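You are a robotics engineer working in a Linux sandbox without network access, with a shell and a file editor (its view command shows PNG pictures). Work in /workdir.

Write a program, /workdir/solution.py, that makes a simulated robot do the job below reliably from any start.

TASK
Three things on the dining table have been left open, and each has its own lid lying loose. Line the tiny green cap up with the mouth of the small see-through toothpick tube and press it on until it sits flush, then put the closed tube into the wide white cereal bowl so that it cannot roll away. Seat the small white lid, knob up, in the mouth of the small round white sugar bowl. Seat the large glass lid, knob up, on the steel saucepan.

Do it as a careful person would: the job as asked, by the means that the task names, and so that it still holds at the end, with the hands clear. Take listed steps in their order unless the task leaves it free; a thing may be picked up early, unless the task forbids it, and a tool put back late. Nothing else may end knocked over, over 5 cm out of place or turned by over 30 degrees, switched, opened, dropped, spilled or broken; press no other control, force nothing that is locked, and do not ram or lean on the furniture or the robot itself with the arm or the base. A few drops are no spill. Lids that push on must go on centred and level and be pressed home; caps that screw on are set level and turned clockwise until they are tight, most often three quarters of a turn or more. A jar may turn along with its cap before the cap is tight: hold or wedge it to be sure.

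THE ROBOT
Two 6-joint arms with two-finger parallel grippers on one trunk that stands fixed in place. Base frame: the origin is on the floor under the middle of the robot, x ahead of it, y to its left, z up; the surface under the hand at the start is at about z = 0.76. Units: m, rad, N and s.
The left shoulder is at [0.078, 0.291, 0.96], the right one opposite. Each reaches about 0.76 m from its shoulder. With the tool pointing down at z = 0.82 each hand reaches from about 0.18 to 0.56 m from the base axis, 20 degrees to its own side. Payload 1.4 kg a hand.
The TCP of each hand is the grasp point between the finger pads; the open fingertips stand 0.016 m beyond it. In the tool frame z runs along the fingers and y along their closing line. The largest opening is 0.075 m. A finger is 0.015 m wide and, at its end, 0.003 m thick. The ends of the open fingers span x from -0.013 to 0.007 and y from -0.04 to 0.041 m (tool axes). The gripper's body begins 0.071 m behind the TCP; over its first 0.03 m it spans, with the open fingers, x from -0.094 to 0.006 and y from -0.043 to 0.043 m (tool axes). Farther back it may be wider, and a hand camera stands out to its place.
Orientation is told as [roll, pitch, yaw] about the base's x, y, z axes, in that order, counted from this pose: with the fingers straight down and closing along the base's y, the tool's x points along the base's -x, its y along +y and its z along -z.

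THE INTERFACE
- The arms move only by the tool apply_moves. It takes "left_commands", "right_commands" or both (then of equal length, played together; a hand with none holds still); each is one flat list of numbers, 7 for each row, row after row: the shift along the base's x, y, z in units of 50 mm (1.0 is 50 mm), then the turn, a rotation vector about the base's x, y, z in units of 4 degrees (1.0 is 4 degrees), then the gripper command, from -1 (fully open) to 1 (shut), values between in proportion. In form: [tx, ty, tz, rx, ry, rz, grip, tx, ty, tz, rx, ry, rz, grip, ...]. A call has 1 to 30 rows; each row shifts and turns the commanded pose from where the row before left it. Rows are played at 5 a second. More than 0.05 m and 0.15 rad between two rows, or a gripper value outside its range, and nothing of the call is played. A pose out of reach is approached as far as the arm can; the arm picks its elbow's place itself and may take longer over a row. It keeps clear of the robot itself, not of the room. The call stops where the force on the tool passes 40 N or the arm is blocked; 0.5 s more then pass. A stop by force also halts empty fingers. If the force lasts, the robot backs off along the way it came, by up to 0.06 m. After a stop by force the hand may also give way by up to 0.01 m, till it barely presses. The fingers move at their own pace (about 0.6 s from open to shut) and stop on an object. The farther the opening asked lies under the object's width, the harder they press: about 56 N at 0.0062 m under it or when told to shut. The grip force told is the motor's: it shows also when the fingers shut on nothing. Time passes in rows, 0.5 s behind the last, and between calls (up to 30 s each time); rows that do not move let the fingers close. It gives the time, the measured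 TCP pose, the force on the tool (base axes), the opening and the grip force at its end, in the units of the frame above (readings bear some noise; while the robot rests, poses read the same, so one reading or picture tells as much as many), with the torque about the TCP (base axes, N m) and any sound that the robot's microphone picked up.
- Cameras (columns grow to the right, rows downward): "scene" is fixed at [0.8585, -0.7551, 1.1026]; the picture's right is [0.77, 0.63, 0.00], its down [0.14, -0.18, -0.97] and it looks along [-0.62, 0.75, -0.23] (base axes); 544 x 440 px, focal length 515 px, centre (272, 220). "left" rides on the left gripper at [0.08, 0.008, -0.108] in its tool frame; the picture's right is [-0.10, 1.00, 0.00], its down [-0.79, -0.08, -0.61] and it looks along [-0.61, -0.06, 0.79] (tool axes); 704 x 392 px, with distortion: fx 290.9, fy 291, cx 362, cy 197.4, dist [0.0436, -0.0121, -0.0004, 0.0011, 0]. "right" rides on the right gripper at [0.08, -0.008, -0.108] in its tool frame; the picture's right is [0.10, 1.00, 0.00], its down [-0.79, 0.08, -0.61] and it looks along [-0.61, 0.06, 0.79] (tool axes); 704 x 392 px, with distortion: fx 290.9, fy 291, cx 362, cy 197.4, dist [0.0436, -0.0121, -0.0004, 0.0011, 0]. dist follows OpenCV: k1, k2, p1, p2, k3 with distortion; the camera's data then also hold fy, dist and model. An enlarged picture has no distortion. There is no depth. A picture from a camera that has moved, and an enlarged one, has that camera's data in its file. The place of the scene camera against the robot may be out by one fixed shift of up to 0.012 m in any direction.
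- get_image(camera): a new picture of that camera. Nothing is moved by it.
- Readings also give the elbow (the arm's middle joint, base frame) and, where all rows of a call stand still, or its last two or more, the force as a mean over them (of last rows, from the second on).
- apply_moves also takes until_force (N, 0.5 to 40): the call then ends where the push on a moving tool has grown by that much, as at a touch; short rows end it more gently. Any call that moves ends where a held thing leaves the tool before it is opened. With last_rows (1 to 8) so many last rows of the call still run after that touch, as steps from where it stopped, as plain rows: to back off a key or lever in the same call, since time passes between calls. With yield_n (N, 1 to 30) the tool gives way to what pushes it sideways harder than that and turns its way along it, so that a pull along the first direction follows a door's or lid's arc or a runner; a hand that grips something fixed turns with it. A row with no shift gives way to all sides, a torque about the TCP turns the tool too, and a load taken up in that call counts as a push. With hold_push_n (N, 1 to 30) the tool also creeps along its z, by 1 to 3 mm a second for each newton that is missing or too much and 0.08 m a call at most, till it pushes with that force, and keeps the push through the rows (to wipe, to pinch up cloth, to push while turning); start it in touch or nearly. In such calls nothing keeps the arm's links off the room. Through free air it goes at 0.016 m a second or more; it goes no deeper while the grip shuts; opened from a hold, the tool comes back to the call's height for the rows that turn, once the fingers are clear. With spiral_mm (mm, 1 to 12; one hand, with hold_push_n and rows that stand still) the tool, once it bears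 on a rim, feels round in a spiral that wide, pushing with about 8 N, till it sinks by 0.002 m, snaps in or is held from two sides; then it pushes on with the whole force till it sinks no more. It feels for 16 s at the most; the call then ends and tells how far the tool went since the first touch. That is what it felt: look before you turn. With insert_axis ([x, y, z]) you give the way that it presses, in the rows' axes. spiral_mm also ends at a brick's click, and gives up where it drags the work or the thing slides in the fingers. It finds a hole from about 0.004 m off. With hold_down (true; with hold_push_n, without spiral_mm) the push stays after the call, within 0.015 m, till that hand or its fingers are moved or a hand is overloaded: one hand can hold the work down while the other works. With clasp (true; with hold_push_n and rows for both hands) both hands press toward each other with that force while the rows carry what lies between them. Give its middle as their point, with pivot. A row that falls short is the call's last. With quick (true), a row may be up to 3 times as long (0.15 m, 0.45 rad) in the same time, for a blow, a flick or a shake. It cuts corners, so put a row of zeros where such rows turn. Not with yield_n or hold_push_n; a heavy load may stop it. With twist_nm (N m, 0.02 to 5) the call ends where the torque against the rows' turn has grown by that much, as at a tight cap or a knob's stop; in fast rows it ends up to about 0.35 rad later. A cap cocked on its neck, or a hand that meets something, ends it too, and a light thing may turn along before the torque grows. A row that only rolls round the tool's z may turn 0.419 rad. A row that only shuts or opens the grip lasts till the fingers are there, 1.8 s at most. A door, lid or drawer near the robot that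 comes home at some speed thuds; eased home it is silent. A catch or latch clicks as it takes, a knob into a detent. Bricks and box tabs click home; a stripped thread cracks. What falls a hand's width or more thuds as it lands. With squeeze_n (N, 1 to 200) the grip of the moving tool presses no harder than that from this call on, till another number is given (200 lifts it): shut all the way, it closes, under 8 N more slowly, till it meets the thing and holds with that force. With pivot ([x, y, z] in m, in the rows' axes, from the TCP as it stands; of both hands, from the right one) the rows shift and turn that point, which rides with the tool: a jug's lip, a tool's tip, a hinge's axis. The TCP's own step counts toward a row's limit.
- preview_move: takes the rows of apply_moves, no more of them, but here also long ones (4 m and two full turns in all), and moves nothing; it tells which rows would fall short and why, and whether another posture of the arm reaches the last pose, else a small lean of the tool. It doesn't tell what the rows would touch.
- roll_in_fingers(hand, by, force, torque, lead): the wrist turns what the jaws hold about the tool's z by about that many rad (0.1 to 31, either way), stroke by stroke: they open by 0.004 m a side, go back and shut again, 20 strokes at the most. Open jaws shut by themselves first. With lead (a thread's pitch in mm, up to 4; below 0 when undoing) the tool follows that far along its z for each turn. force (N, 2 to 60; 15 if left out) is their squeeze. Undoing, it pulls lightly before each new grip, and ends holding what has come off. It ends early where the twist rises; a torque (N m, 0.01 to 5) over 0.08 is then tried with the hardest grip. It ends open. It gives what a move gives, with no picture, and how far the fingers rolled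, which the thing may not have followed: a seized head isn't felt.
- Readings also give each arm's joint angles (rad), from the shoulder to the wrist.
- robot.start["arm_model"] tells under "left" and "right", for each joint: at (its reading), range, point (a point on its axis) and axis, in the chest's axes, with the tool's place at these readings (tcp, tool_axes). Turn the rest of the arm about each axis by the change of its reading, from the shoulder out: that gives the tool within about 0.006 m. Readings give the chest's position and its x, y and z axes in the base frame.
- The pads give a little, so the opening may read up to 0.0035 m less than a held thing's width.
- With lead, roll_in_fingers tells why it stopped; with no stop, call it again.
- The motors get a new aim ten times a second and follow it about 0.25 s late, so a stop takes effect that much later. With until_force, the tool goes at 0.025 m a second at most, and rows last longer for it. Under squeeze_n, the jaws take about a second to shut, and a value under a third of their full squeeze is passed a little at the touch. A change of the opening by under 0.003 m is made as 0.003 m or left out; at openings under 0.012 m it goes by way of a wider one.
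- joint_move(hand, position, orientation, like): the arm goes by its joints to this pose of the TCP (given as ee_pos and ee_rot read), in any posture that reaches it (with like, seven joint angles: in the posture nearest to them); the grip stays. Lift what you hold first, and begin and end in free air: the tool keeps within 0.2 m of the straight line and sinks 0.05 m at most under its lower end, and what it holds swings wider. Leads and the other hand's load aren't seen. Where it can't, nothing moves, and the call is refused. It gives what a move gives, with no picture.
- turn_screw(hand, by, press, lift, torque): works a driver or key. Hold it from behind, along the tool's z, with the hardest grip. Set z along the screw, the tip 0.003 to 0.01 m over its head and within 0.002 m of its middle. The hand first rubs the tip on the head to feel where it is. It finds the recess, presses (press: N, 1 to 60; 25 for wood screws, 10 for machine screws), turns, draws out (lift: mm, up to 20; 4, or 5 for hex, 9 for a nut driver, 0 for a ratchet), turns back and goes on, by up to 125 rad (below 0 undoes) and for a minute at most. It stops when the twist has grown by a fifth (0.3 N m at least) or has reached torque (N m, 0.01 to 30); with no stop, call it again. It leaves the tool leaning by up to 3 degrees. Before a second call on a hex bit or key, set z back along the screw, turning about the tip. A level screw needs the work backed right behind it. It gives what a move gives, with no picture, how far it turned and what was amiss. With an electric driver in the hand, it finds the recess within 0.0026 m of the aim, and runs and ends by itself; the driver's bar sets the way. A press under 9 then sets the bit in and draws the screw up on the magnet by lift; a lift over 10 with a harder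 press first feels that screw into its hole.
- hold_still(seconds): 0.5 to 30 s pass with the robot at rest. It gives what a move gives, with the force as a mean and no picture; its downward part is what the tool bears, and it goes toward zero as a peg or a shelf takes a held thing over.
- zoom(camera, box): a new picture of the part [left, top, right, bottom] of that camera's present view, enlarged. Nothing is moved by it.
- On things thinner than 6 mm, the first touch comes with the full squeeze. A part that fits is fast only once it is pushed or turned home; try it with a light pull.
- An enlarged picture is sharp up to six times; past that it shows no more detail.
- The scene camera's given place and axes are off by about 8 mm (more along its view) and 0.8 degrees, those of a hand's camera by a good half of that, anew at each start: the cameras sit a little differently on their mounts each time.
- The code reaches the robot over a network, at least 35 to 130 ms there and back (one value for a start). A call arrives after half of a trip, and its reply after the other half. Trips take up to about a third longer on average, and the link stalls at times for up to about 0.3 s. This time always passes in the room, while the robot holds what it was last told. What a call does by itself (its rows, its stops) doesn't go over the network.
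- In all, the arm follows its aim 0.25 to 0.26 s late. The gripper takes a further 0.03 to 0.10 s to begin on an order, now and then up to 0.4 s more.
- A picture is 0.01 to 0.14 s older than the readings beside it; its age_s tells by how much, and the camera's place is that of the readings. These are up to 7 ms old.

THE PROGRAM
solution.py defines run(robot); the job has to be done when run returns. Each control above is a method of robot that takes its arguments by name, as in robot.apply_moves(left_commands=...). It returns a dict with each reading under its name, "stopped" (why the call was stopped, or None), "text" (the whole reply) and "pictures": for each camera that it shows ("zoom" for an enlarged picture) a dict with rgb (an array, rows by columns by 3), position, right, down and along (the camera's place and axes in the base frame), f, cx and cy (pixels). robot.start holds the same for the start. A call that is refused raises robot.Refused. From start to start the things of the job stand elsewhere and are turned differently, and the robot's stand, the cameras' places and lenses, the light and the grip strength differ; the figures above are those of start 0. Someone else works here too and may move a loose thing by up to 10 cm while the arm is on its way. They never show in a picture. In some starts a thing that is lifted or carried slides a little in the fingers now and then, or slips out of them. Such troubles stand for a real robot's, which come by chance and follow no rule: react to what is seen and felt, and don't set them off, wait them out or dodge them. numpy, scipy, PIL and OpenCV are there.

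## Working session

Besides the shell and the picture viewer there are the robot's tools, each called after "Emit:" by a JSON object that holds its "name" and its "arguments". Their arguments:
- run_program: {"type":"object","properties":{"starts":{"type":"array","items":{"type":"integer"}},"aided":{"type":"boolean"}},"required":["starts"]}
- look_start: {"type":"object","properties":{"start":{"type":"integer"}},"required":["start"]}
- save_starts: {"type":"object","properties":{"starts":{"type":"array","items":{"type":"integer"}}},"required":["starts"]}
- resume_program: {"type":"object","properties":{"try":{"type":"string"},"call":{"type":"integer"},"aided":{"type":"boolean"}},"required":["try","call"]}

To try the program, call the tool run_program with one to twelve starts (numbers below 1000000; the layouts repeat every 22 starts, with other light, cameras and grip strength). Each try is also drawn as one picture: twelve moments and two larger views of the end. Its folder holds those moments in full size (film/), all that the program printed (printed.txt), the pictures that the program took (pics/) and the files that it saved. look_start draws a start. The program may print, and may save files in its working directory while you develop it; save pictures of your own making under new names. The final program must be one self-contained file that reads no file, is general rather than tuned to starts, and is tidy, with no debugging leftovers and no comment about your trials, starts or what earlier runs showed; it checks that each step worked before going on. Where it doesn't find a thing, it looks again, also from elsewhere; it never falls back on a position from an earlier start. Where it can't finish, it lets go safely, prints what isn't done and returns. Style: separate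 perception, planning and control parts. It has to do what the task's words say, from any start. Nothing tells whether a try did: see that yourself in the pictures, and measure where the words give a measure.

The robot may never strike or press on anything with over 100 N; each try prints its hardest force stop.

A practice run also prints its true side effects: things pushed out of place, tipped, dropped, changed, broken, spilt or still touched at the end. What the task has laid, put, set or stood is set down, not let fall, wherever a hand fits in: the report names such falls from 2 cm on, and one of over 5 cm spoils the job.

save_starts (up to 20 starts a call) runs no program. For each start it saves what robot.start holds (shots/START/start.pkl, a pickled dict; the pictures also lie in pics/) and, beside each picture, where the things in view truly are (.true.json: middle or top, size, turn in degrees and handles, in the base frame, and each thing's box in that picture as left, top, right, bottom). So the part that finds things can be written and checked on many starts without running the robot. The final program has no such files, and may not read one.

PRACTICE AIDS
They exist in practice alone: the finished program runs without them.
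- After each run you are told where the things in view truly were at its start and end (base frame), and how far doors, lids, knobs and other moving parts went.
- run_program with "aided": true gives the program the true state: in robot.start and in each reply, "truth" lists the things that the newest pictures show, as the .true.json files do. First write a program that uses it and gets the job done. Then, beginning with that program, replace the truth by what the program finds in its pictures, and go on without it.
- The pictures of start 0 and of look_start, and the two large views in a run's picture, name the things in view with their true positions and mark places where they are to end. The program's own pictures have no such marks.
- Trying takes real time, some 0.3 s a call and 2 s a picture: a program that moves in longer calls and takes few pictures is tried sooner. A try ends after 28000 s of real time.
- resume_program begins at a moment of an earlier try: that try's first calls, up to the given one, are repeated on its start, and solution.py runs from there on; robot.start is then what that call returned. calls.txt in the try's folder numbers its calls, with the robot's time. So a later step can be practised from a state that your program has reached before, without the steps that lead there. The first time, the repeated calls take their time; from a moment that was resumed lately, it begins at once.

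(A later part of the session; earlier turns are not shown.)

```bash
cd /workdir && sed -n 1,420p solution.py
```

```text
"""Cap the toothpick tube and lay it in the cereal bowl, then lid the sugar bowl and the saucepan.

Parts: geometry, models, perception, planning, control, and the job itself.
"""
import contextlib
import functools
import itertools
import re
from collections import namedtuple

import cv2
import numpy as np
from scipy.spatial import ConvexHull
from scipy.spatial.transform import Rotation

# ---------------------------------------------------------------------------------------------------------------------
# Geometry
# ---------------------------------------------------------------------------------------------------------------------

MM = 0.001
DEG = np.pi / 180
UP = np.array([0.0, 0.0, 1.0])
TOOL_DOWN = np.diag([-1.0, 1.0, -1.0])


def unit(v):
    v = np.asarray(v, float)
    return v / np.maximum(np.linalg.norm(v, axis=-1, keepdims=True), 1e-12)


def angle_between(a, b):
    return np.arccos(np.clip(unit(a) @ unit(b), -1, 1))


def level_distance(a, b):
    return np.linalg.norm(a[:2] - b[:2])


def heading_of(v):
    return np.arctan2(v[1], v[0])


def level_direction(heading):
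    return np.array([np.cos(heading), np.sin(heading), 0.0])


def rotation(vector):
    return cv2.Rodrigues(np.array(vector, float))[0]


def rotvec(matrix):
    return Rotation.from_matrix(matrix).as_rotvec()


def turn_onto(a, b):
    """The shortest rotation that takes direction a to direction b."""
    return rotation(unit(np.cross(a, b)) * angle_between(a, b))


def pose(R, p):
    T = np.eye(4)
    T[:3, :3], T[:3, 3] = R, p
    return T


def inverse(T):
    return pose(T[:3, :3].T, -T[:3, :3].T @ T[:3, 3])


def apply(T, points):
    return np.asarray(points, float) @ T[:3, :3].T + T[:3, 3]


def shifted(T, shift):
    return pose(T[:3, :3], T[:3, 3] + shift)


def ahead(T, distance):
    """Poses moved along their own z."""
    return T @ pose(np.eye(3), UP * distance)


def raised(T, height):
    return pose(np.eye(3), UP * height) @ T


def carried(poses, points):
    """The points as each of the poses places them."""
    return points @ np.swapaxes(poses[..., :3, :3], -1, -2) + poses[..., None, :3, 3]


def turned(T, R, about):
    return pose(R, about - R @ about) @ T


def twist_pose(twist):
    return pose(rotation(twist[3:]), twist[:3])


def pose_twist(T):
    return np.r_[T[:3, 3], rotvec(T[:3, :3])]


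def difference(goal, T):
    """Shift and rotation vector, in base axes, that lead from T to goal."""
    return np.r_[goal[:3, 3] - T[:3, 3], rotvec(goal[:3, :3] @ T[:3, :3].T)]


def advanced(T, step):
    return pose(rotation(step[3:]) @ T[:3, :3], T[:3, 3] + step[:3])


def adjoint(T):
    """Maps a twist in the frame T to the same twist in the outer frame."""
    A = np.zeros((6, 6))
    A[:3, :3] = A[3:, 3:] = T[:3, :3]
    A[:3, 3:] = np.cross(T[:3, 3], T[:3, :3].T).T
    return A


def along_axis(position, axis=UP):
    """A pose at `position` whose z runs along `axis`."""
    z = unit(axis)
    x = unit(np.cross([0, 1, 0] if abs(z[1]) < 0.9 else [1, 0, 0], z))
    return pose(np.column_stack([x, np.cross(z, x), z]), position)


def tool_axes(heading, tilt, spin=0.0):
    """A tool that leans by `tilt` from straight down toward `heading`, turned by `spin` about its fingers."""
    return rotation([0, 0, heading]) @ rotation([0, -tilt, 0]) @ rotation([0, 0, spin]) @ TOOL_DOWN


# ---------------------------------------------------------------------------------------------------------------------
# Models of the things and of the robot
# ---------------------------------------------------------------------------------------------------------------------

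TABLE = 0.76
PLATE = np.array(list(itertools.product((-0.13, 0.16), (-0.45, 0.45), (0.78, 0.858))))  # on which the arms stand
VESSEL_FLOOR = 7.5 * MM
VESSELS = ("cereal bowl", "sugar bowl", "saucepan")
SEATS = {"sugar lid": 57.9 * MM, "glass lid": 83 * MM}  # how high a seated lid's foot is over its vessel's
LINE = "line"


class Shape:
    """A solid of revolution about z, from its half section (r, z in mm, counter-clockwise from the foot's middle).
    Corners marked LINE show from every side; the others show only in the outline."""

    GRID = 0.5 * MM

    def __init__(self, section):
        self.rz = np.array([corner[:2] for corner in section], float) * MM
        self.lines = np.array([len(corner) > 2 for corner in section])
        self.radius, self.height = self.rz.max(axis=0)
        self.size = np.hypot(self.radius, self.height / 2)
        self.middle = np.array([0, 0, self.height / 2])
        self.step = np.diff(self.rz, axis=0)
        self.normal = unit(self.step[:, ::-1] * [1, -1])
        self.border = 0.04
        cells = np.ceil(np.array([self.height + 2 * self.border, self.radius + self.border]) / self.GRID).astype(int)
        free = np.ones(cells, np.uint8)
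        cv2.fillPoly(free, [np.round((self.rz + [0, self.border]) / self.GRID * 16).astype(np.int32)], 0, shift=4)
        self.gaps = cv2.distanceTransform(free, cv2.DIST_L2, 5) * self.GRID

    def gap(self, points):
        """Distance of points (in the shape's frame) from the solid: 0 inside, and at most about `border`."""
        column = np.hypot(points[..., 0], points[..., 1]) / self.GRID + 0.5
        row = (points[..., 2] + self.border) / self.GRID + 0.5
        rows, columns = self.gaps.shape
        return self.gaps[np.clip(row, 0, rows - 1).astype(int), np.minimum(column, columns - 1).astype(int)]

    def hides(self, points, eye):
        """Which points have the solid between them and the eye (all in the shape's frame)."""
        rays = unit(eye - points)
        nearest = ((self.middle - points) * rays).sum(1)
        reach = np.clip(nearest[:, None] + np.linspace(-self.size, self.size, 90), MM, None)
        return (self.gap(points[:, None] + reach[..., None] * rays[:, None]) == 0).any(axis=1)

    def resting_height(self, R):
        """How high the middle is when the shape lies on a flat top, turned by R."""
        return np.max(self.rz[:, 0] * np.hypot(R[0, 2], R[1, 2]) + (self.middle[2] - self.rz[:, 1]) * R[2, 2])

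    def surface(self, spacing=0.012):
        """Points spread over the solid's corners."""
        rings = []
        for r, z in self.rz:
            theta = np.linspace(0, 2 * np.pi, int(2 * np.pi * r / spacing) + 1, endpoint=False)
            rings.append(np.column_stack([r * np.cos(theta), r * np.sin(theta), np.full(len(theta), z)]))
        return np.vstack(rings)

    def contour(self, eye, count):
        """Points and tangents of the lines seen from `eye`, about `count` to the widest ring (in the shape's frame)."""
        spacing = 2 * np.pi * self.radius / count
        level = ((self.normal * self.rz[:-1]).sum(1) - self.normal[:, 1] * eye[2]) / (np.hypot(eye[0], eye[1]) + 1e-9)
        parts = []
        for i in range(1, len(self.rz) - 1):
            n = max(8, int(2 * np.pi * self.rz[i, 0] / spacing))
            theta = (np.arange(n) + 0.5) * 2 * np.pi / n
            before, after = (self.normal[k, 0] * np.cos(theta) > level[k] for k in (i - 1, i))
            convex = self.step[i - 1, 0] * self.step[i, 1] > self.step[i - 1, 1] * self.step[i, 0]
            theta = theta[before | after if self.lines[i] else (before != after) & convex]
            parts.append(np.column_stack([np.full(len(theta), i), theta, np.zeros(len(theta))]))
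        for i in np.nonzero(np.abs(level) < np.abs(self.normal[:, 0]))[0]:
            n = int(round(np.linalg.norm(self.step[i]) / spacing))
            for theta in np.arccos(level[i] / self.normal[i, 0]) * np.array([1, -1]):
                parts.append(np.column_stack([i + (np.arange(n) + 0.5) / max(n, 1), np.full(n, theta), np.ones(n)]))
        place, theta, flank = np.vstack(parts).T
        i, flank, theta = place.astype(int), flank[:, None] > 0, theta + heading_of(eye)
        out = np.column_stack([np.cos(theta), np.sin(theta), np.zeros(len(theta))])

        def spatial(rz):
            return rz[:, :1] * out + rz[:, 1:] * UP

        points = spatial(self.rz[i] + (place - i)[:, None] * self.step[i])
        tangents = np.where(flank, unit(spatial(self.step[i])), np.cross(UP, out))
        outward = spatial(np.where(flank, self.normal[i], unit(self.normal[i] + self.normal[i - 1])))
        seen = ~self.hides(points + 3 * self.GRID * outward, eye)
        return points[seen], tangents[seen]


class GlassShape(Shape):
    """A see-through solid, of which only some parts show or hide anything."""

    def __init__(self, section, *parts):
        super().__init__(section)
        self.parts = [Shape(part) for part in parts]

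    def hides(self, points, eye):
        return np.any([part.hides(points, eye) for part in self.parts], axis=0)

    def contour(self, eye, count):
        lines = []
        for part in self.parts:
            points, tangents = part.contour(eye, count * (part.radius / self.radius) ** 0.5)
            seen = ~np.any([other.hides(points, eye) for other in self.parts if other is not part], axis=0)
            lines.append((points[seen], tangents[seen]))
        return map(np.vstack, zip(*lines))


def lying(slope):
    """Orientations whose axes rise by this slope, toward all sides."""
    return [along_axis(np.zeros(3), level_direction(heading * DEG) + slope * UP)[:3, :3]
            for heading in range(0, 360, 15)]


UPRIGHT, LYING, LEANING = [np.eye(3)], lying(0), lying(0.35) + lying(-0.35)
GREEN, BEIGE = np.array([0, -0.2, 0]), np.array([0, 0, 0.4])
TUBE_BODY = [(0, 0), (10.55, 0, LINE), (10.55, 15.1), (10.9, 15.15, LINE), (10.9, 34.35, LINE), (10.55, 34.4),
             (10.55, 35.4)]
CAP_HOME = 35.6 * MM
LID_RING = [(79.6, 1.5), (79.6, 9.8), (89, 10.2), (89.3, 12, LINE), (81.6, 14.7, LINE)]
LID_KNOB = [(11.9, 32.8, LINE), (9.3, 43.5), (16.7, 45.4), (20, 49.4), (20.5, 53.4), (18.6, 57.3), (10, 58.1), (0, 58)]

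# What is known of a kind of thing beforehand: its shape; the ways it can rest on the table; a disc in it (r, z in mm)
# with the range of its darker parts' lightness against the table's; for a small thing, the Lab colour by which it
# stands out; its weight (N); and the credit that a match earns, which is more for faint lines, and less for a plain
# contour that other round things share.
Kind = namedtuple("Kind", "shape rests tone colour weight credit", defaults=(None, None, 0.0, 0.0))

KINDS = {
    "cereal bowl": Kind(Shape([
        (0, 0), (33.5, 0), (33.8, 6.2), (45.2, 13.5), (57.5, 25), (67.5, 40.8), (73, 56.8), (74.4, 66.2), (73.7, 68.1),
        (72.6, 68.2), (71.5, 67), (69.6, 57), (63.7, 42), (53.7, 27.2), (41.8, 16.2), (25, 8), (0, 7.3)]),
        UPRIGHT, (62, 66, 0.48, 9), credit=-0.13),
    "saucepan": Kind(Shape([
        (0, 0), (79, 0), (84.2, 3.7), (84.6, 12.4), (84.4, 84.3), (88.8, 88.1), (89, 89.5), (88.7, 90.2, LINE),
        (83.4, 85.3, LINE), (82.5, 8.2), (76, 4), (0, 4)]),
        UPRIGHT, (75, 88, 0, 0.65)),
    "glass lid": Kind(GlassShape(
        [(0, 0)] + LID_RING + [(61, 23.1), (35.4, 30)] + LID_KNOB,
        [(79.3, 1.5)] + LID_RING + [(79, 11.5), (79, 1.5, LINE), (79.3, 1.5)],
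        [(0, 32.8)] + LID_KNOB),
        UPRIGHT, (19, 56, 0, 0.45), weight=3.0, credit=0.06),
    "sugar bowl": Kind(Shape([
        (0, 0), (28.7, 0), (29.9, 2.9), (31, 6.5), (37.8, 15), (43, 24.8), (44.5, 33.6), (42.4, 44.3), (38.1, 56.5),
        (37.7, 59), (39, 61.5), (38.6, 63.8), (37.1, 65), (35.5, 64.6), (34.5, 62.4), (34.8, 57.2), (40.9, 34.2),
        (27.9, 10.1), (0, 8.1)]),
        UPRIGHT, (40, 36, 0.33, 9)),
    "sugar lid": Kind(Shape([
        (0, 0), (33, 0), (33.2, 7.1), (38.6, 7.1), (39, 8.7), (38.1, 10.1), (29.9, 14.1), (19.9, 17.9), (7.9, 20.6),
        (5.2, 23.3), (5.3, 26.1), (8.9, 27.8), (9.8, 30.9), (8.6, 34.2), (5.4, 35.9), (0, 36.1)]),
        UPRIGHT, (30, 14, 0.45, 9), weight=0.7),
    "cap": Kind(Shape([
        (0, 16), (9.1, 16), (9.1, 0, LINE), (11.2, 0, LINE), (11.2, 17.05), (10.65, 17.75, LINE), (0, 17.75)]),
        UPRIGHT + [TOOL_DOWN] + LYING, colour=GREEN),
    "tube": Kind(Shape(
        TUBE_BODY + [(9.05, 35.4, LINE), (9.05, 49.5, LINE), (7.75, 49.5, LINE), (7.75, 36), (0, 36)]),
        LYING + UPRIGHT + [TOOL_DOWN], colour=BEIGE),
    "closed tube": Kind(Shape(
        TUBE_BODY + [(11.2, 35.6, LINE), (11.2, 52.65), (10.65, 53.35, LINE), (0, 53.35)]),
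        LYING + UPRIGHT + [TOOL_DOWN], colour=GREEN),
}


class Gripper:
    """The hand's parts as convex hulls in the tool frame."""

    # A finger by levels (mm): z, its near and far edge in x, and its thickness. It takes more room than it shows.
    FINGER = [(16, 5.5, -2, 3), (0, 6, -11, 5), (-20, 6, -23, 11), (-38, 6, -39, 19), (-54, 6, -64, 24),
              (-71, 6, -94, 24)]
    FINGER_BULK = [(16, 5.5, -11, 3), (0, 6, -25, 6), (-20, 6, -44, 14), (-38, 6, -62, 21), (-54, 6, -77, 24),
                   (-71, 6, -94, 24)]
    # The body, the rail, the motor and the camera, each by its spans in x, y and z (mm).
    BLOCKS = [((-94, 6), (-45, 45), (-101, -71)), ((-8, 6), (-38, 38), (-71, -62)),
              ((-78, -10), (-36, 36), (-205, -101)), ((-10, 98), (-24, 24), (-126, -94))]
    WIDEST = 0.075

    @staticmethod
    def tips(opening):
        """The fingers' ends as the hand's own camera sees them."""
        return np.array([[5.4 * MM, side * (opening / 2 + 1.8 * MM), 16 * MM] for side in (-1, 1)])

    @classmethod
    def hulls(cls, opening, bulk=False):
        finger = cls.FINGER_BULK if bulk else cls.FINGER
        fingers = [[[x, side * (opening / 2 / MM + y), z]
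                    for z, near, far, thickness in levels for x in (near, far) for y in (0, thickness)]
                   for side in (1, -1) for levels in zip(finger, finger[1:])]
        return [np.array(hull) * MM for hull in fingers + [list(itertools.product(*block)) for block in cls.BLOCKS]]

    @classmethod
    def surface(cls, opening):
        """Points along the edges of all parts."""
        return cls._surface(round(opening, 3))

    @classmethod
    @functools.lru_cache
    def _surface(cls, opening):
        points = np.vstack([a + np.linspace(0, 1, 5)[:, None] * (b - a)
                            for hull in cls.hulls(opening, bulk=True) for a, b in itertools.combinations(hull, 2)])
        return points[np.unique(np.round(points / 0.005), axis=0, return_index=True)[1]]

    @classmethod
    def gap(cls, points, opening):
        """About how far points in the tool frame lie off the hand; negative inside it."""
        planes = [ConvexHull(hull).equations for hull in cls.hulls(opening, bulk=True)]
        return np.min([(points @ hull[:, :3].T + hull[:, 3]).max(axis=-1) for hull in planes], axis=0)


class Kinematics:
    """One arm's joints, with the link sizes read from the robot's own arm model."""

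    MOVING = [0, 1, 3, 4, 5, 6]

    def __init__(self, model, chest):
        self.points = np.array(model["point"])[self.MOVING] + chest
        self.axes = unit(np.array(model["axis"])[self.MOVING])
        self.home = np.array(model["at"])[self.MOVING]
        self.limits = np.array(model["range"])[self.MOVING]
        base, shoulder, elbow, pitch, swing, _ = self.points
        self.base, self.height = base[:2], shoulder[2]
        self.offset = np.linalg.norm(shoulder[:2] - self.base)
        self.signs = np.sign(self.axes[[0, 5], 2] * [1, -np.array(model["tool_axes"])[2, 2]])
        self.upper, self.fore = np.linalg.norm(elbow - shoulder), np.linalg.norm(pitch - elbow)
        self.crank = self.home[2] - angle_between(elbow - shoulder, pitch - elbow)
        wrist = swing + self.axes[4] * ((pitch - swing) @ self.axes[4])
        self.link = np.linalg.norm(wrist - pitch)
        self.home_tool = pose(np.array(model["tool_axes"]).T, model["tcp"] + chest)
        self.wrist = apply(inverse(self.home_tool), wrist)

    def chain(self, q):
        """The hand's motion from the model's posture to the joint angles q, and each joint's twist there."""
        motion, twists = np.eye(4), []
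        for point, axis, angle in zip(self.points, self.axes, q - self.home):
            point, axis = apply(motion, point), motion[:3, :3] @ axis
            twists.append(np.r_[np.cross(point, axis), axis])
            motion = turned(motion, rotation(axis * angle), point)
        return motion, np.array(twists).T

    def tool(self, q):
        return self.chain(q)[0] @ self.home_tool

    def within_reach(self, T):
        """The tool pose T or, where the arm can't get there, the one at which its joints come to their ends."""
        q = self.joints(T)[0]
        bent = q + np.array([0, -0.5, 1, -0.5, 0, 0]) * max(self.crank + 0.1 - q[2], 0)
        kept = np.clip(bent, self.limits[:, 0] + 0.025, self.limits[:, 1] - 0.025)
        return T if np.array_equal(kept, q) else self.tool(kept)

    def sweep(self, start, goal, count=12):
        """Tool poses from `start` to `goal` as the joints turn evenly."""
        first, last = (np.clip(self.joints(T)[0], *self.limits.T) for T in (start, goal))
        return [self.tool(q) for q in np.linspace(first, last, count + 1)[1:-1]] + [goal]

    def joints(self, T):
        """Joint angles for tool poses (one or a stack), and how much farther the arm could stretch (m)."""
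        x, y, z, position = (T[..., :3, k] for k in range(4))
        wrist = position + T[..., :3, :3] @ self.wrist
        radial = wrist[..., :2] - self.base
        out = unit(radial)
        pitch = np.arctan2((z[..., :2] * out).sum(-1), z[..., 2]) % (2 * np.pi)
        swing = np.arcsin(np.clip(z[..., 1] * out[..., 0] - z[..., 0] * out[..., 1], -1, 1))
        normal = np.concatenate([-np.cos(pitch)[..., None] * out, np.sin(pitch)[..., None]], axis=-1)
        roll = np.arctan2((y * normal).sum(-1), -(x * normal).sum(-1))
        r = np.linalg.norm(radial, axis=-1) - self.offset - self.link * np.sin(pitch)
        h = wrist[..., 2] - self.height - self.link * np.cos(pitch)
        span = np.hypot(r, h)
        bend = np.arccos(np.clip((span ** 2 - self.upper ** 2 - self.fore ** 2) / (2 * self.upper * self.fore), -1, 1))
        shoulder = np.arctan2(r, h) - np.arctan2(self.fore * np.sin(bend), self.upper + self.fore * np.cos(bend))
        elbow = bend + self.crank
        q = [np.arctan2(out[..., 1], out[..., 0]) * self.signs[0], shoulder, elbow, pitch - shoulder - elbow,
             np.pi / 2 - swing * self.signs[0], -roll * self.signs[1]]
        return np.stack(q, axis=-1), self.upper + self.fore - span

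    def margin(self, T, offsets):
        """How far (rad) the nearest joint is from its stop or the elbow from full stretch; negative out of reach."""
        q, spare = self.joints(T)
        q = q - offsets
        room = np.minimum(q - self.limits[:, 0], self.limits[:, 1] - q).min(axis=-1) - 0.08
        return np.minimum(room, q[..., 2] - self.crank - 0.2) + 10 * np.minimum(spare, 0)


# ---------------------------------------------------------------------------------------------------------------------
# Perception: pictures and contour fits
# ---------------------------------------------------------------------------------------------------------------------

Fit = namedtuple("Fit", "pose information pull quality coverage")


def camera_pose(picture):
```

Emit:
{"name": "run_program", "arguments": {"starts": [70001,70002,70003,70004,70005,70006,70007,70008,70009,70010,70011,70012]}}

```text
start 70001: the program ran to its end; ended at 286 s after 157 calls; force stops 0; side effects: none; picture: runs/040_start70001/film.png
truly, at the start (base frame, m): sugar bowl lid middle [0.52, -0.26, 0.778], turned 90.0 degrees; sugar bowl middle [0.535, -0.146, 0.792], turned 12.0 degrees; toothpick tube middle [0.575, -0.051, 0.77], turned 90.0 degrees; cereal bowl middle [0.68, -0.06, 0.794], turned 90.0 degrees; saucepan lid middle [0.434, 0.293, 0.789], turned -79.0 degrees; saucepan middle [0.68, 0.263, 0.809], turned 90.0 degrees; lid middle [0.55, 0.04, 0.769], turned 90.0 degrees
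truly, at the end (base frame, m): sugar bowl lid middle [0.535, -0.146, 0.836], turned 67.0 degrees; sugar bowl middle [0.535, -0.146, 0.792], turned 12.0 degrees; toothpick tube middle [0.687, -0.061, 0.779], turned 59.0 degrees; cereal bowl middle [0.68, -0.06, 0.794], turned 90.0 degrees; saucepan lid middle [0.681, 0.179, 0.875], turned -131.0 degrees; saucepan middle [0.68, 0.263, 0.809], turned 90.0 degrees
All done.

start 70002: the program ran to its end; ended at 350 s after 174 calls; force stops 0; side effects: none; picture: runs/040_start70002/film.png
truly, at the start (base frame, m): sugar bowl lid middle [0.501, -0.171, 0.778], turned 2.0 degrees; sugar bowl middle [0.663, -0.172, 0.792], turned 140.0 degrees; toothpick tube middle [0.525, 0.049, 0.77], turned 90.0 degrees; cereal bowl middle [0.64, 0.063, 0.794], turned 91.0 degrees; saucepan lid middle [0.371, 0.281, 0.789], turned 4.0 degrees; saucepan middle [0.63, 0.363, 0.809], turned 90.0 degrees; lid middle [0.5, 0.14, 0.769], turned 90.0 degrees; lid middle [0.6, -0.705, 0.997], turned 90.0 degrees; orange flask middle [0.6, -0.705, 0.884], turned 90.0 degrees
truly, at the end (base frame, m): sugar bowl lid middle [0.664, -0.172, 0.836], turned 39.0 degrees; sugar bowl middle [0.663, -0.172, 0.792], turned 140.0 degrees; toothpick tube middle [0.637, 0.062, 0.779], turned 97.0 degrees; cereal bowl middle [0.64, 0.063, 0.794], turned 91.0 degrees; saucepan lid middle [0.631, 0.281, 0.875], turned 65.0 degrees; saucepan middle [0.63, 0.363, 0.809], turned 90.0 degrees
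All done.

start 70003: the program ran to its end; ended at 430 s after 243 calls; force stops 0; side effects: none; picture: runs/040_start70003/film.png
truly, at the start (base frame, m): sugar bowl lid middle [0.492, -0.184, 0.778], turned -101.0 degrees; sugar bowl middle [0.609, -0.121, 0.792], turned 2.0 degrees; toothpick tube middle [0.525, 0.049, 0.77], turned 90.0 degrees; cereal bowl middle [0.661, 0.031, 0.794], turned 92.0 degrees; saucepan lid middle [0.389, 0.312, 0.789], turned 14.0 degrees; saucepan middle [0.63, 0.363, 0.809], turned 90.0 degrees; lid middle [0.5, 0.14, 0.769], turned 90.0 degrees; lid middle [0.6, -0.705, 0.997], turned 90.0 degrees; orange flask middle [0.6, -0.705, 0.884], turned 90.0 degrees
truly, at the end (base frame, m): sugar bowl lid middle [0.609, -0.121, 0.836], turned -4.0 degrees; sugar bowl middle [0.608, -0.122, 0.792], turned 1.0 degrees; toothpick tube middle [0.663, 0.03, 0.779], turned 77.0 degrees; cereal bowl middle [0.661, 0.031, 0.794], turned 92.0 degrees; saucepan lid middle [0.631, 0.279, 0.875], turned 67.0 degrees; saucepan middle [0.63, 0.363, 0.809], turned 90.0 degrees
Trouble: the sugar lid doesn't sit right
Trouble: the sugar lid doesn't sit right
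All done.

start 70004: the program ran to its end; ended at 320 s after 166 calls; force stops 0; side effects: none; picture: runs/040_start70004/film.png
truly, at the start (base frame, m): sugar bowl lid middle [0.385, -0.093, 0.778], turned 175.0 degrees; sugar bowl middle [0.589, -0.281, 0.792], turned 4.0 degrees; toothpick tube middle [0.425, -0.001, 0.77], turned 90.0 degrees; cereal bowl middle [0.53, -0.01, 0.794], turned 90.0 degrees; saucepan lid middle [0.327, 0.269, 0.789], turned 7.0 degrees; saucepan middle [0.53, 0.313, 0.809], turned 90.0 degrees; lid middle [0.4, 0.09, 0.769], turned 90.0 degrees; lid middle [0.5, -0.755, 0.997], turned 90.0 degrees; orange flask middle [0.5, -0.755, 0.884], turned 90.0 degrees
truly, at the end (base frame, m): sugar bowl lid middle [0.589, -0.282, 0.836], turned 100.0 degrees; sugar bowl middle [0.589, -0.281, 0.792], turned 4.0 degrees; toothpick tube middle [0.53, -0.011, 0.779], turned 70.0 degrees; cereal bowl middle [0.53, -0.01, 0.794], turned 90.0 degrees; saucepan lid middle [0.53, 0.23, 0.875], turned 74.0 degrees; saucepan middle [0.53, 0.313, 0.809], turned 90.0 degrees; lid middle [0.511, -0.003, 0.779], turned 70.0 degrees
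All done.

start 70005: the program ran to its end; ended at 424 s after 190 calls; force stops 0; side effects: none; picture: runs/040_start70005/film.png
truly, at the start (base frame, m): sugar bowl lid middle [0.529, -0.14, 0.778], turned -9.0 degrees; sugar bowl middle [0.691, -0.2, 0.792], turned -160.0 degrees; toothpick tube middle [0.625, 0.0, 0.77], turned 90.0 degrees; cereal bowl middle [0.75, -0.031, 0.794], turned 95.0 degrees; saucepan lid middle [0.474, 0.249, 0.789], turned 32.0 degrees; saucepan middle [0.73, 0.314, 0.809], turned 90.0 degrees; lid middle [0.6, 0.09, 0.769], turned 90.0 degrees
truly, at the end (base frame, m): sugar bowl lid middle [0.69, -0.2, 0.836], turned -58.0 degrees; sugar bowl middle [0.691, -0.2, 0.792], turned -160.0 degrees; cereal bowl middle [0.75, -0.031, 0.794], turned 95.0 degrees; saucepan lid middle [0.729, 0.23, 0.876], turned 77.0 degrees; saucepan middle [0.73, 0.314, 0.809], turned 90.0 degrees
Trouble: the sugar lid slipped out of the fingers
All done.

start 70006: the program ran to its end; ended at 358 s after 181 calls; force stops 0; side effects: none; picture: runs/040_start70006/film.png
truly, at the start (base frame, m): sugar bowl lid middle [0.391, -0.123, 0.778], turned 54.0 degrees; sugar bowl middle [0.625, -0.208, 0.792], turned 174.0 degrees; toothpick tube middle [0.475, 0.049, 0.77], turned 90.0 degrees; cereal bowl middle [0.58, 0.04, 0.794], turned 90.0 degrees; saucepan lid middle [0.297, 0.252, 0.789], turned -171.0 degrees; saucepan middle [0.58, 0.363, 0.809], turned 90.0 degrees; lid middle [0.45, 0.14, 0.769], turned 90.0 degrees
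truly, at the end (base frame, m): sugar bowl lid middle [0.626, -0.207, 0.836], turned -15.0 degrees; sugar bowl middle [0.626, -0.208, 0.792], turned 173.0 degrees; toothpick tube middle [0.58, 0.042, 0.779], turned 81.0 degrees; cereal bowl middle [0.58, 0.04, 0.794], turned 90.0 degrees; saucepan lid middle [0.579, 0.279, 0.875], turned 150.0 degrees; saucepan middle [0.58, 0.363, 0.809], turned 90.0 degrees; lid middle [0.55, -0.705, 0.997], turned 90.0 degrees; lid middle [0.56, 0.046, 0.779], turned 81.0 degrees
Trouble: the glass lid isn't where it was
All done.

start 70007: the program ran to its end; ended at 359 s after 173 calls; force stops 0; side effects: none; picture: runs/040_start70007/film.png
truly, at the start (base frame, m): sugar bowl lid middle [0.513, -0.09, 0.778], turned -104.0 degrees; sugar bowl middle [0.702, -0.194, 0.792], turned 102.0 degrees; toothpick tube middle [0.575, -0.001, 0.77], turned 90.0 degrees; cereal bowl middle [0.68, -0.01, 0.794], turned 90.0 degrees; saucepan lid middle [0.422, 0.258, 0.789], turned 86.0 degrees; saucepan middle [0.68, 0.313, 0.809], turned 90.0 degrees; lid middle [0.55, 0.09, 0.769], turned 90.0 degrees
truly, at the end (base frame, m): sugar bowl lid middle [0.702, -0.194, 0.836], turned -149.0 degrees; sugar bowl middle [0.702, -0.194, 0.792], turned 102.0 degrees; toothpick tube middle [0.686, -0.004, 0.779], turned 70.0 degrees; cereal bowl middle [0.68, -0.01, 0.794], turned 90.0 degrees; saucepan lid middle [0.682, 0.229, 0.875], turned 131.0 degrees; saucepan middle [0.681, 0.313, 0.809], turned 90.0 degrees
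All done.

start 70008: the program ran to its end; ended at 377 s after 219 calls; force stops 0; side effects: none; picture: runs/040_start70008/film.png
truly, at the start (base frame, m): sugar bowl lid middle [0.483, -0.141, 0.778], turned -162.0 degrees; sugar bowl middle [0.613, -0.265, 0.792], turned -174.0 degrees; toothpick tube middle [0.525, -0.001, 0.77], turned 90.0 degrees; cereal bowl middle [0.63, -0.01, 0.794], turned 90.0 degrees; saucepan lid middle [0.417, 0.307, 0.789], turned -95.0 degrees; saucepan middle [0.63, 0.313, 0.809], turned 90.0 degrees; lid middle [0.5, 0.09, 0.769], turned 90.0 degrees; lid middle [0.6, -0.755, 0.997], turned 90.0 degrees
truly, at the end (base frame, m): sugar bowl lid middle [0.612, -0.265, 0.836], turned -109.0 degrees; sugar bowl middle [0.613, -0.265, 0.792], turned -174.0 degrees; toothpick tube middle [0.635, -0.003, 0.779], turned 65.0 degrees; cereal bowl middle [0.63, -0.01, 0.794], turned 90.0 degrees; saucepan lid middle [0.631, 0.231, 0.875], turned -162.0 degrees; saucepan middle [0.63, 0.313, 0.809], turned 90.0 degrees
Trouble: the sugar lid doesn't sit right
All done.

start 70009: the program ran to its end; ended at 349 s after 186 calls; force stops 0; side effects: none; picture: runs/040_start70009/film.png
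truly, at the start (base frame, m): sugar bowl lid middle [0.437, -0.338, 0.778], turned 15.0 degrees; sugar bowl middle [0.661, -0.392, 0.792], turned -10.0 degrees; toothpick tube middle [0.525, -0.101, 0.77], turned 90.0 degrees; cereal bowl middle [0.648, -0.099, 0.794], turned -180.0 degrees; saucepan lid middle [0.372, 0.094, 0.789], turned 180.0 degrees; saucepan middle [0.63, 0.213, 0.809], turned 90.0 degrees; lid middle [0.5, -0.01, 0.769], turned 90.0 degrees
truly, at the end (base frame, m): sugar bowl lid middle [0.659, -0.39, 0.836], turned -29.0 degrees; sugar bowl middle [0.66, -0.39, 0.792], turned -9.0 degrees; toothpick tube middle [0.649, -0.096, 0.779], turned 52.0 degrees; cereal bowl middle [0.648, -0.099, 0.794], turned -180.0 degrees; saucepan lid middle [0.631, 0.131, 0.875], turned -102.0 degrees; saucepan middle [0.63, 0.213, 0.809], turned 90.0 degrees
Trouble: the fingers didn't get round the sugar lid
All done.

start 70010: the program ran to its end; ended at 315 s after 163 calls; force stops 0; side effects: none; picture: runs/040_start70010/film.png
truly, at the start (base frame, m): sugar bowl lid middle [0.35, -0.129, 0.778], turned 102.0 degrees; sugar bowl middle [0.563, -0.239, 0.792], turned 132.0 degrees; toothpick tube middle [0.475, 0.049, 0.77], turned 90.0 degrees; cereal bowl middle [0.58, 0.04, 0.794], turned 90.0 degrees; saucepan lid middle [0.332, 0.264, 0.789], turned -6.0 degrees; saucepan middle [0.58, 0.363, 0.809], turned 90.0 degrees; lid middle [0.45, 0.14, 0.769], turned 90.0 degrees
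truly, at the end (base frame, m): sugar bowl lid middle [0.562, -0.239, 0.836], turned 124.0 degrees; sugar bowl middle [0.563, -0.239, 0.792], turned 132.0 degrees; toothpick tube middle [0.59, 0.033, 0.793], turned 91.0 degrees; cereal bowl middle [0.58, 0.04, 0.794], turned 90.0 degrees; saucepan lid middle [0.579, 0.279, 0.876], turned 62.0 degrees; saucepan middle [0.58, 0.363, 0.809], turned 90.0 degrees; lid middle [0.55, -0.705, 0.997], turned 90.0 degrees; lid middle [0.59, 0.033, 0.813], turned 87.0 degrees
All done.

start 70011: the program ran to its end; ended at 376 s after 168 calls; force stops 0; side effects: none; picture: runs/040_start70011/film.png
truly, at the start (base frame, m): sugar bowl lid middle [0.418, -0.12, 0.778], turned 4.0 degrees; sugar bowl middle [0.651, -0.185, 0.792], turned 134.0 degrees; toothpick tube middle [0.525, 0.049, 0.77], turned 90.0 degrees; cereal bowl middle [0.63, 0.04, 0.794], turned 90.0 degrees; saucepan lid middle [0.379, 0.284, 0.789], turned 104.0 degrees; saucepan middle [0.63, 0.363, 0.809], turned 90.0 degrees; lid middle [0.5, 0.14, 0.769], turned 90.0 degrees; lid middle [0.6, -0.705, 0.997], turned 90.0 degrees; orange flask middle [0.6, -0.705, 0.884], turned 90.0 degrees
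truly, at the end (base frame, m): sugar bowl lid middle [0.652, -0.185, 0.836], turned -70.0 degrees; sugar bowl middle [0.651, -0.186, 0.792], turned 134.0 degrees; toothpick tube middle [0.617, 0.046, 0.784], turned 69.0 degrees; cereal bowl middle [0.63, 0.04, 0.794], turned 90.0 degrees; saucepan lid middle [0.63, 0.278, 0.876], turned 52.0 degrees; saucepan middle [0.63, 0.363, 0.809], turned 90.0 degrees
Trouble: the sugar lid isn't where it was
All done.

start 70012: the program ran to its end; ended at 371 s after 181 calls; force stops 0; side effects: none; picture: runs/040_start70012/film.png
truly, at the start (base frame, m): sugar bowl lid middle [0.457, -0.198, 0.778], turned -171.0 degrees; sugar bowl middle [0.667, -0.328, 0.792], turned 10.0 degrees; toothpick tube middle [0.525, -0.101, 0.77], turned 90.0 degrees; cereal bowl middle [0.638, -0.113, 0.794], turned -90.0 degrees; saucepan lid middle [0.381, 0.18, 0.789], turned 112.0 degrees; saucepan middle [0.63, 0.213, 0.809], turned 90.0 degrees; lid middle [0.5, -0.01, 0.769], turned 90.0 degrees
truly, at the end (base frame, m): sugar bowl lid middle [0.668, -0.327, 0.836], turned -140.0 degrees; sugar bowl middle [0.667, -0.328, 0.792], turned 10.0 degrees; toothpick tube middle [0.64, -0.107, 0.779], turned 54.0 degrees; cereal bowl middle [0.638, -0.113, 0.794], turned -90.0 degrees; saucepan lid middle [0.631, 0.131, 0.876], turned 172.0 degrees; saucepan middle [0.63, 0.213, 0.809], turned 90.0 degrees; lid middle [0.624, -0.095, 0.779], turned 55.0 degrees
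All done.
```

```bash
cd /workdir && ls runs/040_start70001/ runs/040_start70001/pics | head -150; tail -30 runs/040_start70001/calls.txt | cut -c1-200
```

```text
runs/040_start70001/:
calls.txt
film
film.png
pics
printed.txt
solution.py

runs/040_start70001/pics:
000_left.json
000_left.png
000_right.json
000_right.png
000_scene.json
000_scene.png
005_left.json
005_left.png
006_zoom.json
006_zoom.png
008_zoom.json
008_zoom.png
009_zoom.json
009_zoom.png
010_zoom.json
010_zoom.png
013_left.json
013_left.png
014_zoom.json
014_zoom.png
017_zoom.json
017_zoom.png
020_zoom.json
020_zoom.png
022_zoom.json
022_zoom.png
028_zoom.json
028_zoom.png
033_right.json
033_right.png
034_zoom.json
034_zoom.png
038_zoom.json
038_zoom.png
040_zoom.json
040_zoom.png
043_zoom.json
043_zoom.png
047_zoom.json
047_zoom.png
054_zoom.json
054_zoom.png
055_zoom.json
055_zoom.png
057_zoom.json
057_zoom.png
058_zoom.json
058_zoom.png
060_zoom.json
060_zoom.png
061_zoom.json
061_zoom.png
064_zoom.json
064_zoom.png
065_zoom.json
065_zoom.png
068_zoom.json
068_zoom.png
069_zoom.json
069_zoom.png
073_zoom.json
073_zoom.png
074_zoom.json
074_zoom.png
081_zoom.json
081_zoom.png
087_left.json
087_left.png
088_zoom.json
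088_zoom.png
089_zoom.json
089_zoom.png
101_left.json
101_left.png
102_zoom.json
102_zoom.png
106_right.json
106_right.png
107_zoom.json
107_zoom.png
110_zoom.json
110_zoom.png
113_zoom.json
113_zoom.png
117_zoom.json
117_zoom.png
121_zoom.json
121_zoom.png
125_right.json
125_right.png
126_zoom.json
126_zoom.png
128_zoom.json
128_zoom.png
130_zoom.json
130_zoom.png
144_right.json
144_right.png
145_zoom.json
145_zoom.png
147_left.json
147_left.png
148_zoom.json
148_zoom.png
152_zoom.json
152_zoom.png
154_zoom.json
154_zoom.png
157_zoom.json
157_zoom.png
160_zoom.json
160_zoom.png
163_left.json
163_left.png
164_zoom.json
164_zoom.png
166_zoom.json
166_zoom.png
168_zoom.json
168_zoom.png
181_left.json
181_left.png
182_zoom.json
182_zoom.png
186_left.json
186_left.png
187_right.json
187_right.png
128 229.7 s zoom
129 235.5 s apply_moves
130 235.6 s zoom
131 241.7 s apply_moves
132 243.7 s apply_moves
133 243.8 s zoom
134 248.6 s apply_moves
135 248.6 s get_image
136 249.4 s zoom
137 251.1 s apply_moves
138 251.1 s zoom
139 252.6 s apply_moves
140 252.7 s zoom
141 257.2 s apply_moves
142 258.4 s apply_moves
143 259.5 s apply_moves
144 260.7 s apply_moves
145 262.1 s apply_moves
146 263.5 s apply_moves
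147 264.9 s apply_moves
148 266.2 s apply_moves
149 268.4 s apply_moves
150 271.1 s apply_moves
151 274.7 s apply_moves
152 274.8 s get_image
153 275.6 s zoom
154 279.4 s apply_moves
155 283.0 s apply_moves
156 283.1 s get_image
157 285.8 s get_image
```

```bash
cd /workdir && sed -n 1990,2310p solution.py
```

```text
        def can_grip(hands, holds=None):
            return self.planner.grasp(thing, hands, None if holds else target(), holds)

        self.require(thing)
        if not can_grip(hands):
            for hand in self.hands:
                if self.world.held_by(hand) and not can_grip(hands, all_holds(thing)):
                    self.put_down(hand, Use([hand]))
            if not can_grip(self.free_hands(), all_holds(thing)):
                self.make_room(thing)
            if not can_grip(hands):
                use = Use(hands, target())
                bed = self.planner.better_bed(thing, self.free_hands(), use)
                self.pick(thing, self.free_hands(), lambda: bed, all_holds(thing))
                self.put_down(thing.holder, use)
        self.pick(thing, hands, target)

    def park(self):
        for hand in self.free_hands():
            if np.linalg.norm(difference(self.planner.parking(hand), hand.pose)[:3]) > 0.05:
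                self.go(hand, self.planner.parking(hand))


class Capping:
    """Puts the cap on the tube, with one in each hand."""

    def __init__(self, skills):
        self.skills, self.world = skills, skills.world
        self.eyes, self.planner, self.arms = skills.eyes, skills.planner, skills.arms
        self.tube, self.cap, self.closed = (skills.things[name] for name in ("tube", "cap", "closed tube"))

    def watch(self):
        """Looks at tube and cap from both hands. Returns whether each was seen from the hand that holds the other."""
        pairs = ((self.tube, self.cap), (self.cap, self.tube))
        return [self.eyes.inspect(own.holder, own, other)[1] for own, other in pairs]

    def mouth(self):
        """The tube's mouth, with z along the tube and x across the fingers of the cap's hand, away from its camera."""
        z = self.tube.axis
        x = unit(np.cross(self.cap.holder.pose[:3, 1], z))
        return pose(np.column_stack([x, np.cross(z, x), z]), apply(self.tube.pose, UP * self.tube.shape.height))

    def offer(self, x, z, tilt=CAP_TILT):
        """The tool pose that has the cap's rim at x, z (mm) from the mouth, with its far side tilted up."""
        place = self.mouth() @ pose(rotation([0, -tilt, 0]), np.array([x, 0, z]) * MM)
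        return tool_for(place, self.cap.local, self.cap.holder.pose)

    def rim(self):
        """Where the middle of the cap's rim is (mm) from the mouth."""
        return apply(inverse(self.mouth()), self.cap.pose[:3, 3]) / MM

    def fetch_both(self):
        """Takes cap and tube, one in each hand. Freeing the one may mean putting the other down again."""
        for _ in range(4):
            self.skills.require(self.tube, self.cap)
            hand = self.planner.pair_hands(self.tube, self.cap)
            if not self.cap.holder:
                self.skills.fetch(self.cap, [self.world.other(hand)])
            elif not self.tube.holder:
                self.skills.fetch(self.tube, [hand])
        need(bool(self.tube.holder and self.cap.holder), "cap and tube can't both be taken")

    def make_out(self):
        """Gets one hand's load into the other's view, moving the cap from side to side if fingers hide it."""
        hand, across = self.cap.holder, self.tube.holder.pose[:3, 1]
        for shift in (0.01, -0.02, 0.01):
            if any(self.watch()):
                return
            self.arms.follow(hand, [shifted(hand.pose, across * shift)], 0.4)
            for own in self.skills.hands:
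                self.world.jolt(own)
        need(any(self.watch()), "cap and tube can't be made out together")

    def line_up(self):
        """Brings the cap, tilted, just before the mouth."""
        tube, cap, hand = self.tube, self.cap, self.cap.holder
        poses = self.planner.meeting(tube, cap)
        if poses is None:
            self.skills.put_down(hand)
            self.skills.put_down(tube.holder)
            raise Trouble("the hands can't bring cap and tube together as they hold them")
        self.skills.travel(tube.holder, poses[0])
        self.skills.go(hand, poses[1])
        for z in (25, 13):
            self.make_out()
            self.arms.follow(hand, [self.offer(-4.5, z)], 0.4)
        for z in (8, 7, 6, 6, 6):
            seen = self.watch()
            if any(seen) and np.all(np.abs(self.rim() - [-4.5, 0, 6]) < [1.5, 1.2, 3]):
                return
            self.arms.settle(hand, self.offer(-4.5, z), MM, 2)
        need(any(seen), "cap and tube can't be made out together")

    def look_again(self):
        """Where the cap's rim is after a touch, which may have shifted cap and tube in the fingers."""
        for thing in (self.tube, self.cap):
            self.world.loosen(thing, 0.15)
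        self.watch()
        return self.rim()

    def withdraw(self, why):
        self.arms.follow(self.cap.holder, [shifted(self.cap.holder.pose, self.tube.axis * 0.04)], 0.25)
        raise Trouble(why)

    def hook(self):
        """Hooks the cap's low side over the neck, so that its rim rides on the mouth."""
        hand = self.cap.holder
        for _ in range(3):
            self.arms.push(hand, [self.offer(-4.5, -1.5), self.offer(1.5, -2.5)], 0.06)
            if np.all(np.abs(self.look_again() - [-1, 0, -0.5]) < [2.2, 1.8, 2.5]):
                return
            self.arms.follow(hand, [shifted(hand.pose, self.tube.axis * 8 * MM), self.offer(-4.5, 9)], 0.2)
            self.watch()
            self.arms.settle(hand, self.offer(-4.5, 6), MM, 3)
        self.withdraw("the cap won't catch on the neck")

    def slide_on(self):
        """Rights the hooked cap and slides it down the neck. The soft arms take up the excess."""
        hand = self.cap.holder
        stages = ((2, -3, 2 / 3), (2, -4, 1 / 3), (2, -6, 0), (1.5, -17, 0))
        self.arms.push(hand, [self.offer(x, z, tilt * CAP_TILT) for x, z, tilt in stages], 0.15)
        for _ in range(2):
            rim = self.look_again()
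            if self.arms.snapped or np.linalg.norm(rim[:2]) < 6 and rim[2] < -9:
                return
            if np.linalg.norm(rim[:2]) > 4 or rim[2] > -3:
                break
            self.arms.push(hand, [self.offer(0, -17, 0)])
        self.withdraw("the cap didn't go over the neck")

    def press_home(self):
        """Presses the cap until it snaps. The cap's hand keeps the closed tube and looks whether the cap sits flush."""
        tube, cap, closed = self.tube, self.cap, self.closed
        hand, other, local = cap.holder, tube.holder, tube.local
        for forces in ((12, 15, 18, 21), (18,)):
            self.arms.press_together(hand, other, cap.middle, -tube.axis, forces)
            if not self.arms.snapped:
                self.withdraw("the cap won't go home")
            pressing, place = other.pose, ahead(cap.pose, -CAP_HOME)
            self.world.forget(tube)
            self.world.forget(cap)
            self.world.place(closed, place, MM, 2 * DEG, hand)
            self.arms.open(other, other.opening + SPREAD)
            self.arms.follow(other, [ahead(pressing, -0.02), raised(ahead(pressing, -0.06), 0.01)], 0.4)
            gap = self.eyes.cap_gap(hand, closed)
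            if gap is None or gap < 1.2 * MM or len(forces) == 1:
                return
            self.world.place(cap, ahead(closed.pose, CAP_HOME), MM, 2 * DEG, hand)
            self.world.place(tube, ahead(closed.pose, -gap), MM, 2 * DEG, hand)
            self.world.forget(closed)
            self.skills.close_in(other, tube, local, pressing)

    def __call__(self):
        if not self.arms.snapped:
            self.world.forget(self.closed)
            self.fetch_both()
            self.line_up()
            self.hook()
            self.slide_on()
        if self.tube.holder and self.cap.holder:
            self.press_home()


class Job:
    PATIENCE = 8

    def __init__(self, robot):
        self.skills = skills = Skills(robot)
        self.world, self.things = skills.world, skills.things
        self.eyes, self.planner, self.arms = skills.eyes, skills.planner, skills.arms

    def survey(self):
        for hand, view in self.eyes.wide.items():
            self.eyes.calibrate(hand, view)
            self.eyes.review(hand, view)
        self.arms.take_charge()
        self.skills.locate(*(thing for thing in self.things.values() if thing.name != "closed tube"))

    def stow_tube(self, tube, bowl):
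        """Caps the tube and lays it in the cereal bowl."""
        skills = self.skills
        Capping(skills)()
        skills.require(tube, bowl)
        if self.in_bowl(tube, bowl):
            return
        nearest = self.planner.nearest_hand(bowl)
        if tube.holder and self.planner.bedding(tube.holder, tube.local, tube, bowl) is None:
            skills.put_down(tube.holder, Use([nearest]))
        if not tube.holder:
            skills.fetch(tube, [nearest])
        hand = tube.holder

        def bedding():
            return need(self.planner.bedding(hand, tube.local, tube, bowl), "the hand can't reach into the cereal bowl")

        planned = bedding()
        skills.travel(hand, raised(planned, 0.075))
        self.eyes.glance(hand)
        self.eyes.inspect(hand, tube)
        skills.watch(hand, bowl)
        goal = bedding()
        need(bool(np.linalg.norm(difference(goal, planned)[:3]) < 0.04), "the cereal bowl has moved")
        self.arms.follow(hand, [raised(goal, 0.06), raised(goal, 0.03), raised(goal, 0.012)], 0.5)
        self.arms.settle(hand, raised(goal, 10 * MM), 2.5 * MM, 2, slack=3 * MM)
        skills.lower(hand, goal, 3 * MM)
        skills.let_go(hand, 0.036, 8 * MM, 10 * DEG)
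        self.arms.follow(hand, [raised(ahead(hand.pose, -0.008), 0.008), raised(ahead(hand.pose, -0.015), 0.085)], 0.4)
        self.world.lose(tube)
        skills.require(tube)
        need(self.in_bowl(tube, bowl), "the tube isn't in the cereal bowl")

    @staticmethod
    def in_bowl(tube, bowl):
        return tube.sure and not tube.holder and level_distance(tube.middle, bowl.middle) < 0.6 * bowl.shape.radius

    @staticmethod
    def seated(lid, vessel, leeway=1.0):
        if lid.holder or not lid.sure or not vessel.known:
            return False
        off = lid.pose[:3, 3] - ahead(vessel.pose, SEATS[lid.name])[:3, 3]
        return bool(np.linalg.norm(off[:2]) < 7 * MM * leeway and abs(off[2]) < 0.015
                    and angle_between(lid.axis, vessel.axis) < leeway * (2.3 * MM / lid.shape.radius + 0.4 * DEG))

    def seat_lid(self, lid, vessel):
        """Seats a lid, knob up, on its vessel."""
        skills = self.skills
        skills.require(lid, vessel)
        if self.seated(lid, vessel):
            return

        def seat():
            return along_axis(vessel.pose[:3, 3] + UP * SEATS[lid.name])

        if not lid.holder:
            skills.fetch(lid, skills.free_hands(), seat)
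        hand = lid.holder
        skills.require(vessel)
        way = self.planner.easiest(hand, lid, seat(), lid.local)
        if not np.isfinite(way.merit):
            skills.put_down(hand, Use(skills.hands, seat()))
            raise Trouble(f"the {vessel.name} is out of reach with the {lid.name} held so")

        def goal(height):
            """The tool pose over the seat; a little short of it, as a hand that bears down slides the way it leans."""
            short = way.pose[:3, 2] * [1, 1, 0] * 4.5 * MM
            return shifted(tool_for(seat(), lid.local, way.pose), UP * height - short)

        skills.travel(hand, goal(0.035))
        self.eyes.glance(hand)
        confirmed = skills.watch(hand, lid, vessel)
        need(self.planner.still_good(way, lid, seat()), f"things have moved at the {vessel.name}")
        self.arms.follow(hand, [goal(0.025)], 0.5)
        for height in (0.018, 0.013):
            if confirmed:
                self.eyes.inspect(hand, lid, vessel)
            else:
                confirmed = skills.watch(hand, lid, vessel)
            self.arms.settle(hand, goal(height), tries=1)
        self.arms.settle(hand, goal(0.013), 1.5 * MM, 3, slack=4 * MM)
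        if not skills.lower(hand, goal(0)):
            self.arms.follow(hand, [goal(0.035)], 0.4)
            vessel.sure = False
            raise Trouble(f"nothing bears the {lid.name}")
        skills.let_go(hand, hand.opening + SPREAD, 4 * MM, 4 * DEG)
        self.arms.follow(hand, [raised(ahead(hand.pose, -0.02), 0.003), raised(ahead(hand.pose, -0.05), 0.035)], 0.4)
        skills.confirm(skills.look_at(lid, 0.2 + lid.shape.radius) or hand, lid)
        need(self.seated(lid, vessel), f"the {lid.name} doesn't sit right")

    def attempt(self, step, *things):
        """Tries a step until it works, and leaves the hands empty. Returns whether it worked."""
        patience = self.PATIENCE
        while patience > 0:
            try:
                step(*things)
                return True
            except Trouble as trouble:
                print(f"Trouble: {trouble}")
                self.planner.note_mishap()
                patience -= 4 if isinstance(trouble, Missing) else 1
        self.empty_hands()
        return False

    def empty_hands(self):
        for hand in self.skills.hands * 3:
            if self.world.held_by(hand):
                with contextlib.suppress(Trouble):
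                    self.skills.put_down(hand)

    def look_over(self):
        """Takes the hands clear and has them look at the table once more."""
        self.skills.park()
        for hand in self.skills.hands:
            self.eyes.glance(hand)

    def holds(self, thing, vessel):
        """Whether a finished step still looks right from afar."""
        return self.in_bowl(thing, vessel) if thing.small else self.seated(thing, vessel, 2.0)

    def run(self):
        things, done = self.things, set()
        steps = [(self.stow_tube, things["closed tube"], things["cereal bowl"]),
                 (self.seat_lid, things["sugar lid"], things["sugar bowl"]),
                 (self.seat_lid, things["glass lid"], things["saucepan"])]
        with contextlib.suppress(Trouble):
            self.survey()
        for _ in range(2):
            for step, thing, vessel in steps:
                if thing not in done and self.attempt(step, thing, vessel):
                    done.add(thing)
            clear = self.attempt(self.look_over)
            done = {thing for _, thing, vessel in steps if thing in done and self.holds(thing, vessel)}
            if len(done) == len(steps):
                break
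        missing = ["the cap isn't pressed on"] * (not self.arms.snapped) + ["the hands aren't clear"] * (not clear)
        missing += [f"the {thing.name} isn't in its place at the {vessel.name}"
                    for _, thing, vessel in steps if thing not in done]
        print("Not done: " + "; ".join(missing) if missing else "All done.")


def run(robot):
    Job(robot).run()
```

```bash
cd /workdir && cat > check_end.py <<'EOF'
"""Montage, for each try of a run, of the last two zoom pictures in which the green cap is large."""
import sys, glob, cv2, numpy as np
run = sys.argv[1]
tiles = []
for d in sorted(glob.glob(f"runs/{run}_start*")):
    found = []
    for p in sorted(glob.glob(d + "/pics/*_zoom.png")):
        im = cv2.imread(p)
        hsv = cv2.cvtColor(im, cv2.COLOR_BGR2HSV)
        m = ((hsv[..., 0] > 40) & (hsv[..., 0] < 90) & (hsv[..., 1] > 80) & (hsv[..., 2] > 40)).astype(np.uint8)
        n, lab, st, cen = cv2.connectedComponentsWithStats(m)
        if n > 1:
            k = 1 + np.argmax(st[1:, 4])
            if st[k, 4] > 2500:
                found.append((p, im, cen[k], st[k]))
    for p, im, c, st in found[-3:]:
        r = int(max(st[2], st[3]) * 2.2)
        big = cv2.copyMakeBorder(im, r, r, r, r, cv2.BORDER_CONSTANT)
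        crop = big[int(c[1]):int(c[1]) + 2 * r, int(c[0]):int(c[0]) + 2 * r]
        t = cv2.resize(crop, (250, 250), interpolation=cv2.INTER_AREA)
        cv2.putText(t, d[-5:] + " " + p.split("/")[-1][:3], (4, 16), cv2.FONT_HERSHEY_SIMPLEX, 0.55, (0, 0, 255), 2)
        tiles.append(t)
    for _ in range(3 - len(found[-3:])):
        tiles.append(np.zeros((250, 250, 3), np.uint8))
while len(tiles) % 6:
    tiles.append(np.zeros((250, 250, 3), np.uint8))
cv2.imwrite(f"v/end_{run}.png", np.vstack([np.hstack(tiles[i:i + 6]) for i in range(0, len(tiles), 6)]))
print("ok")
EOF
python3 check_end.py 040
```

```text
ok
```

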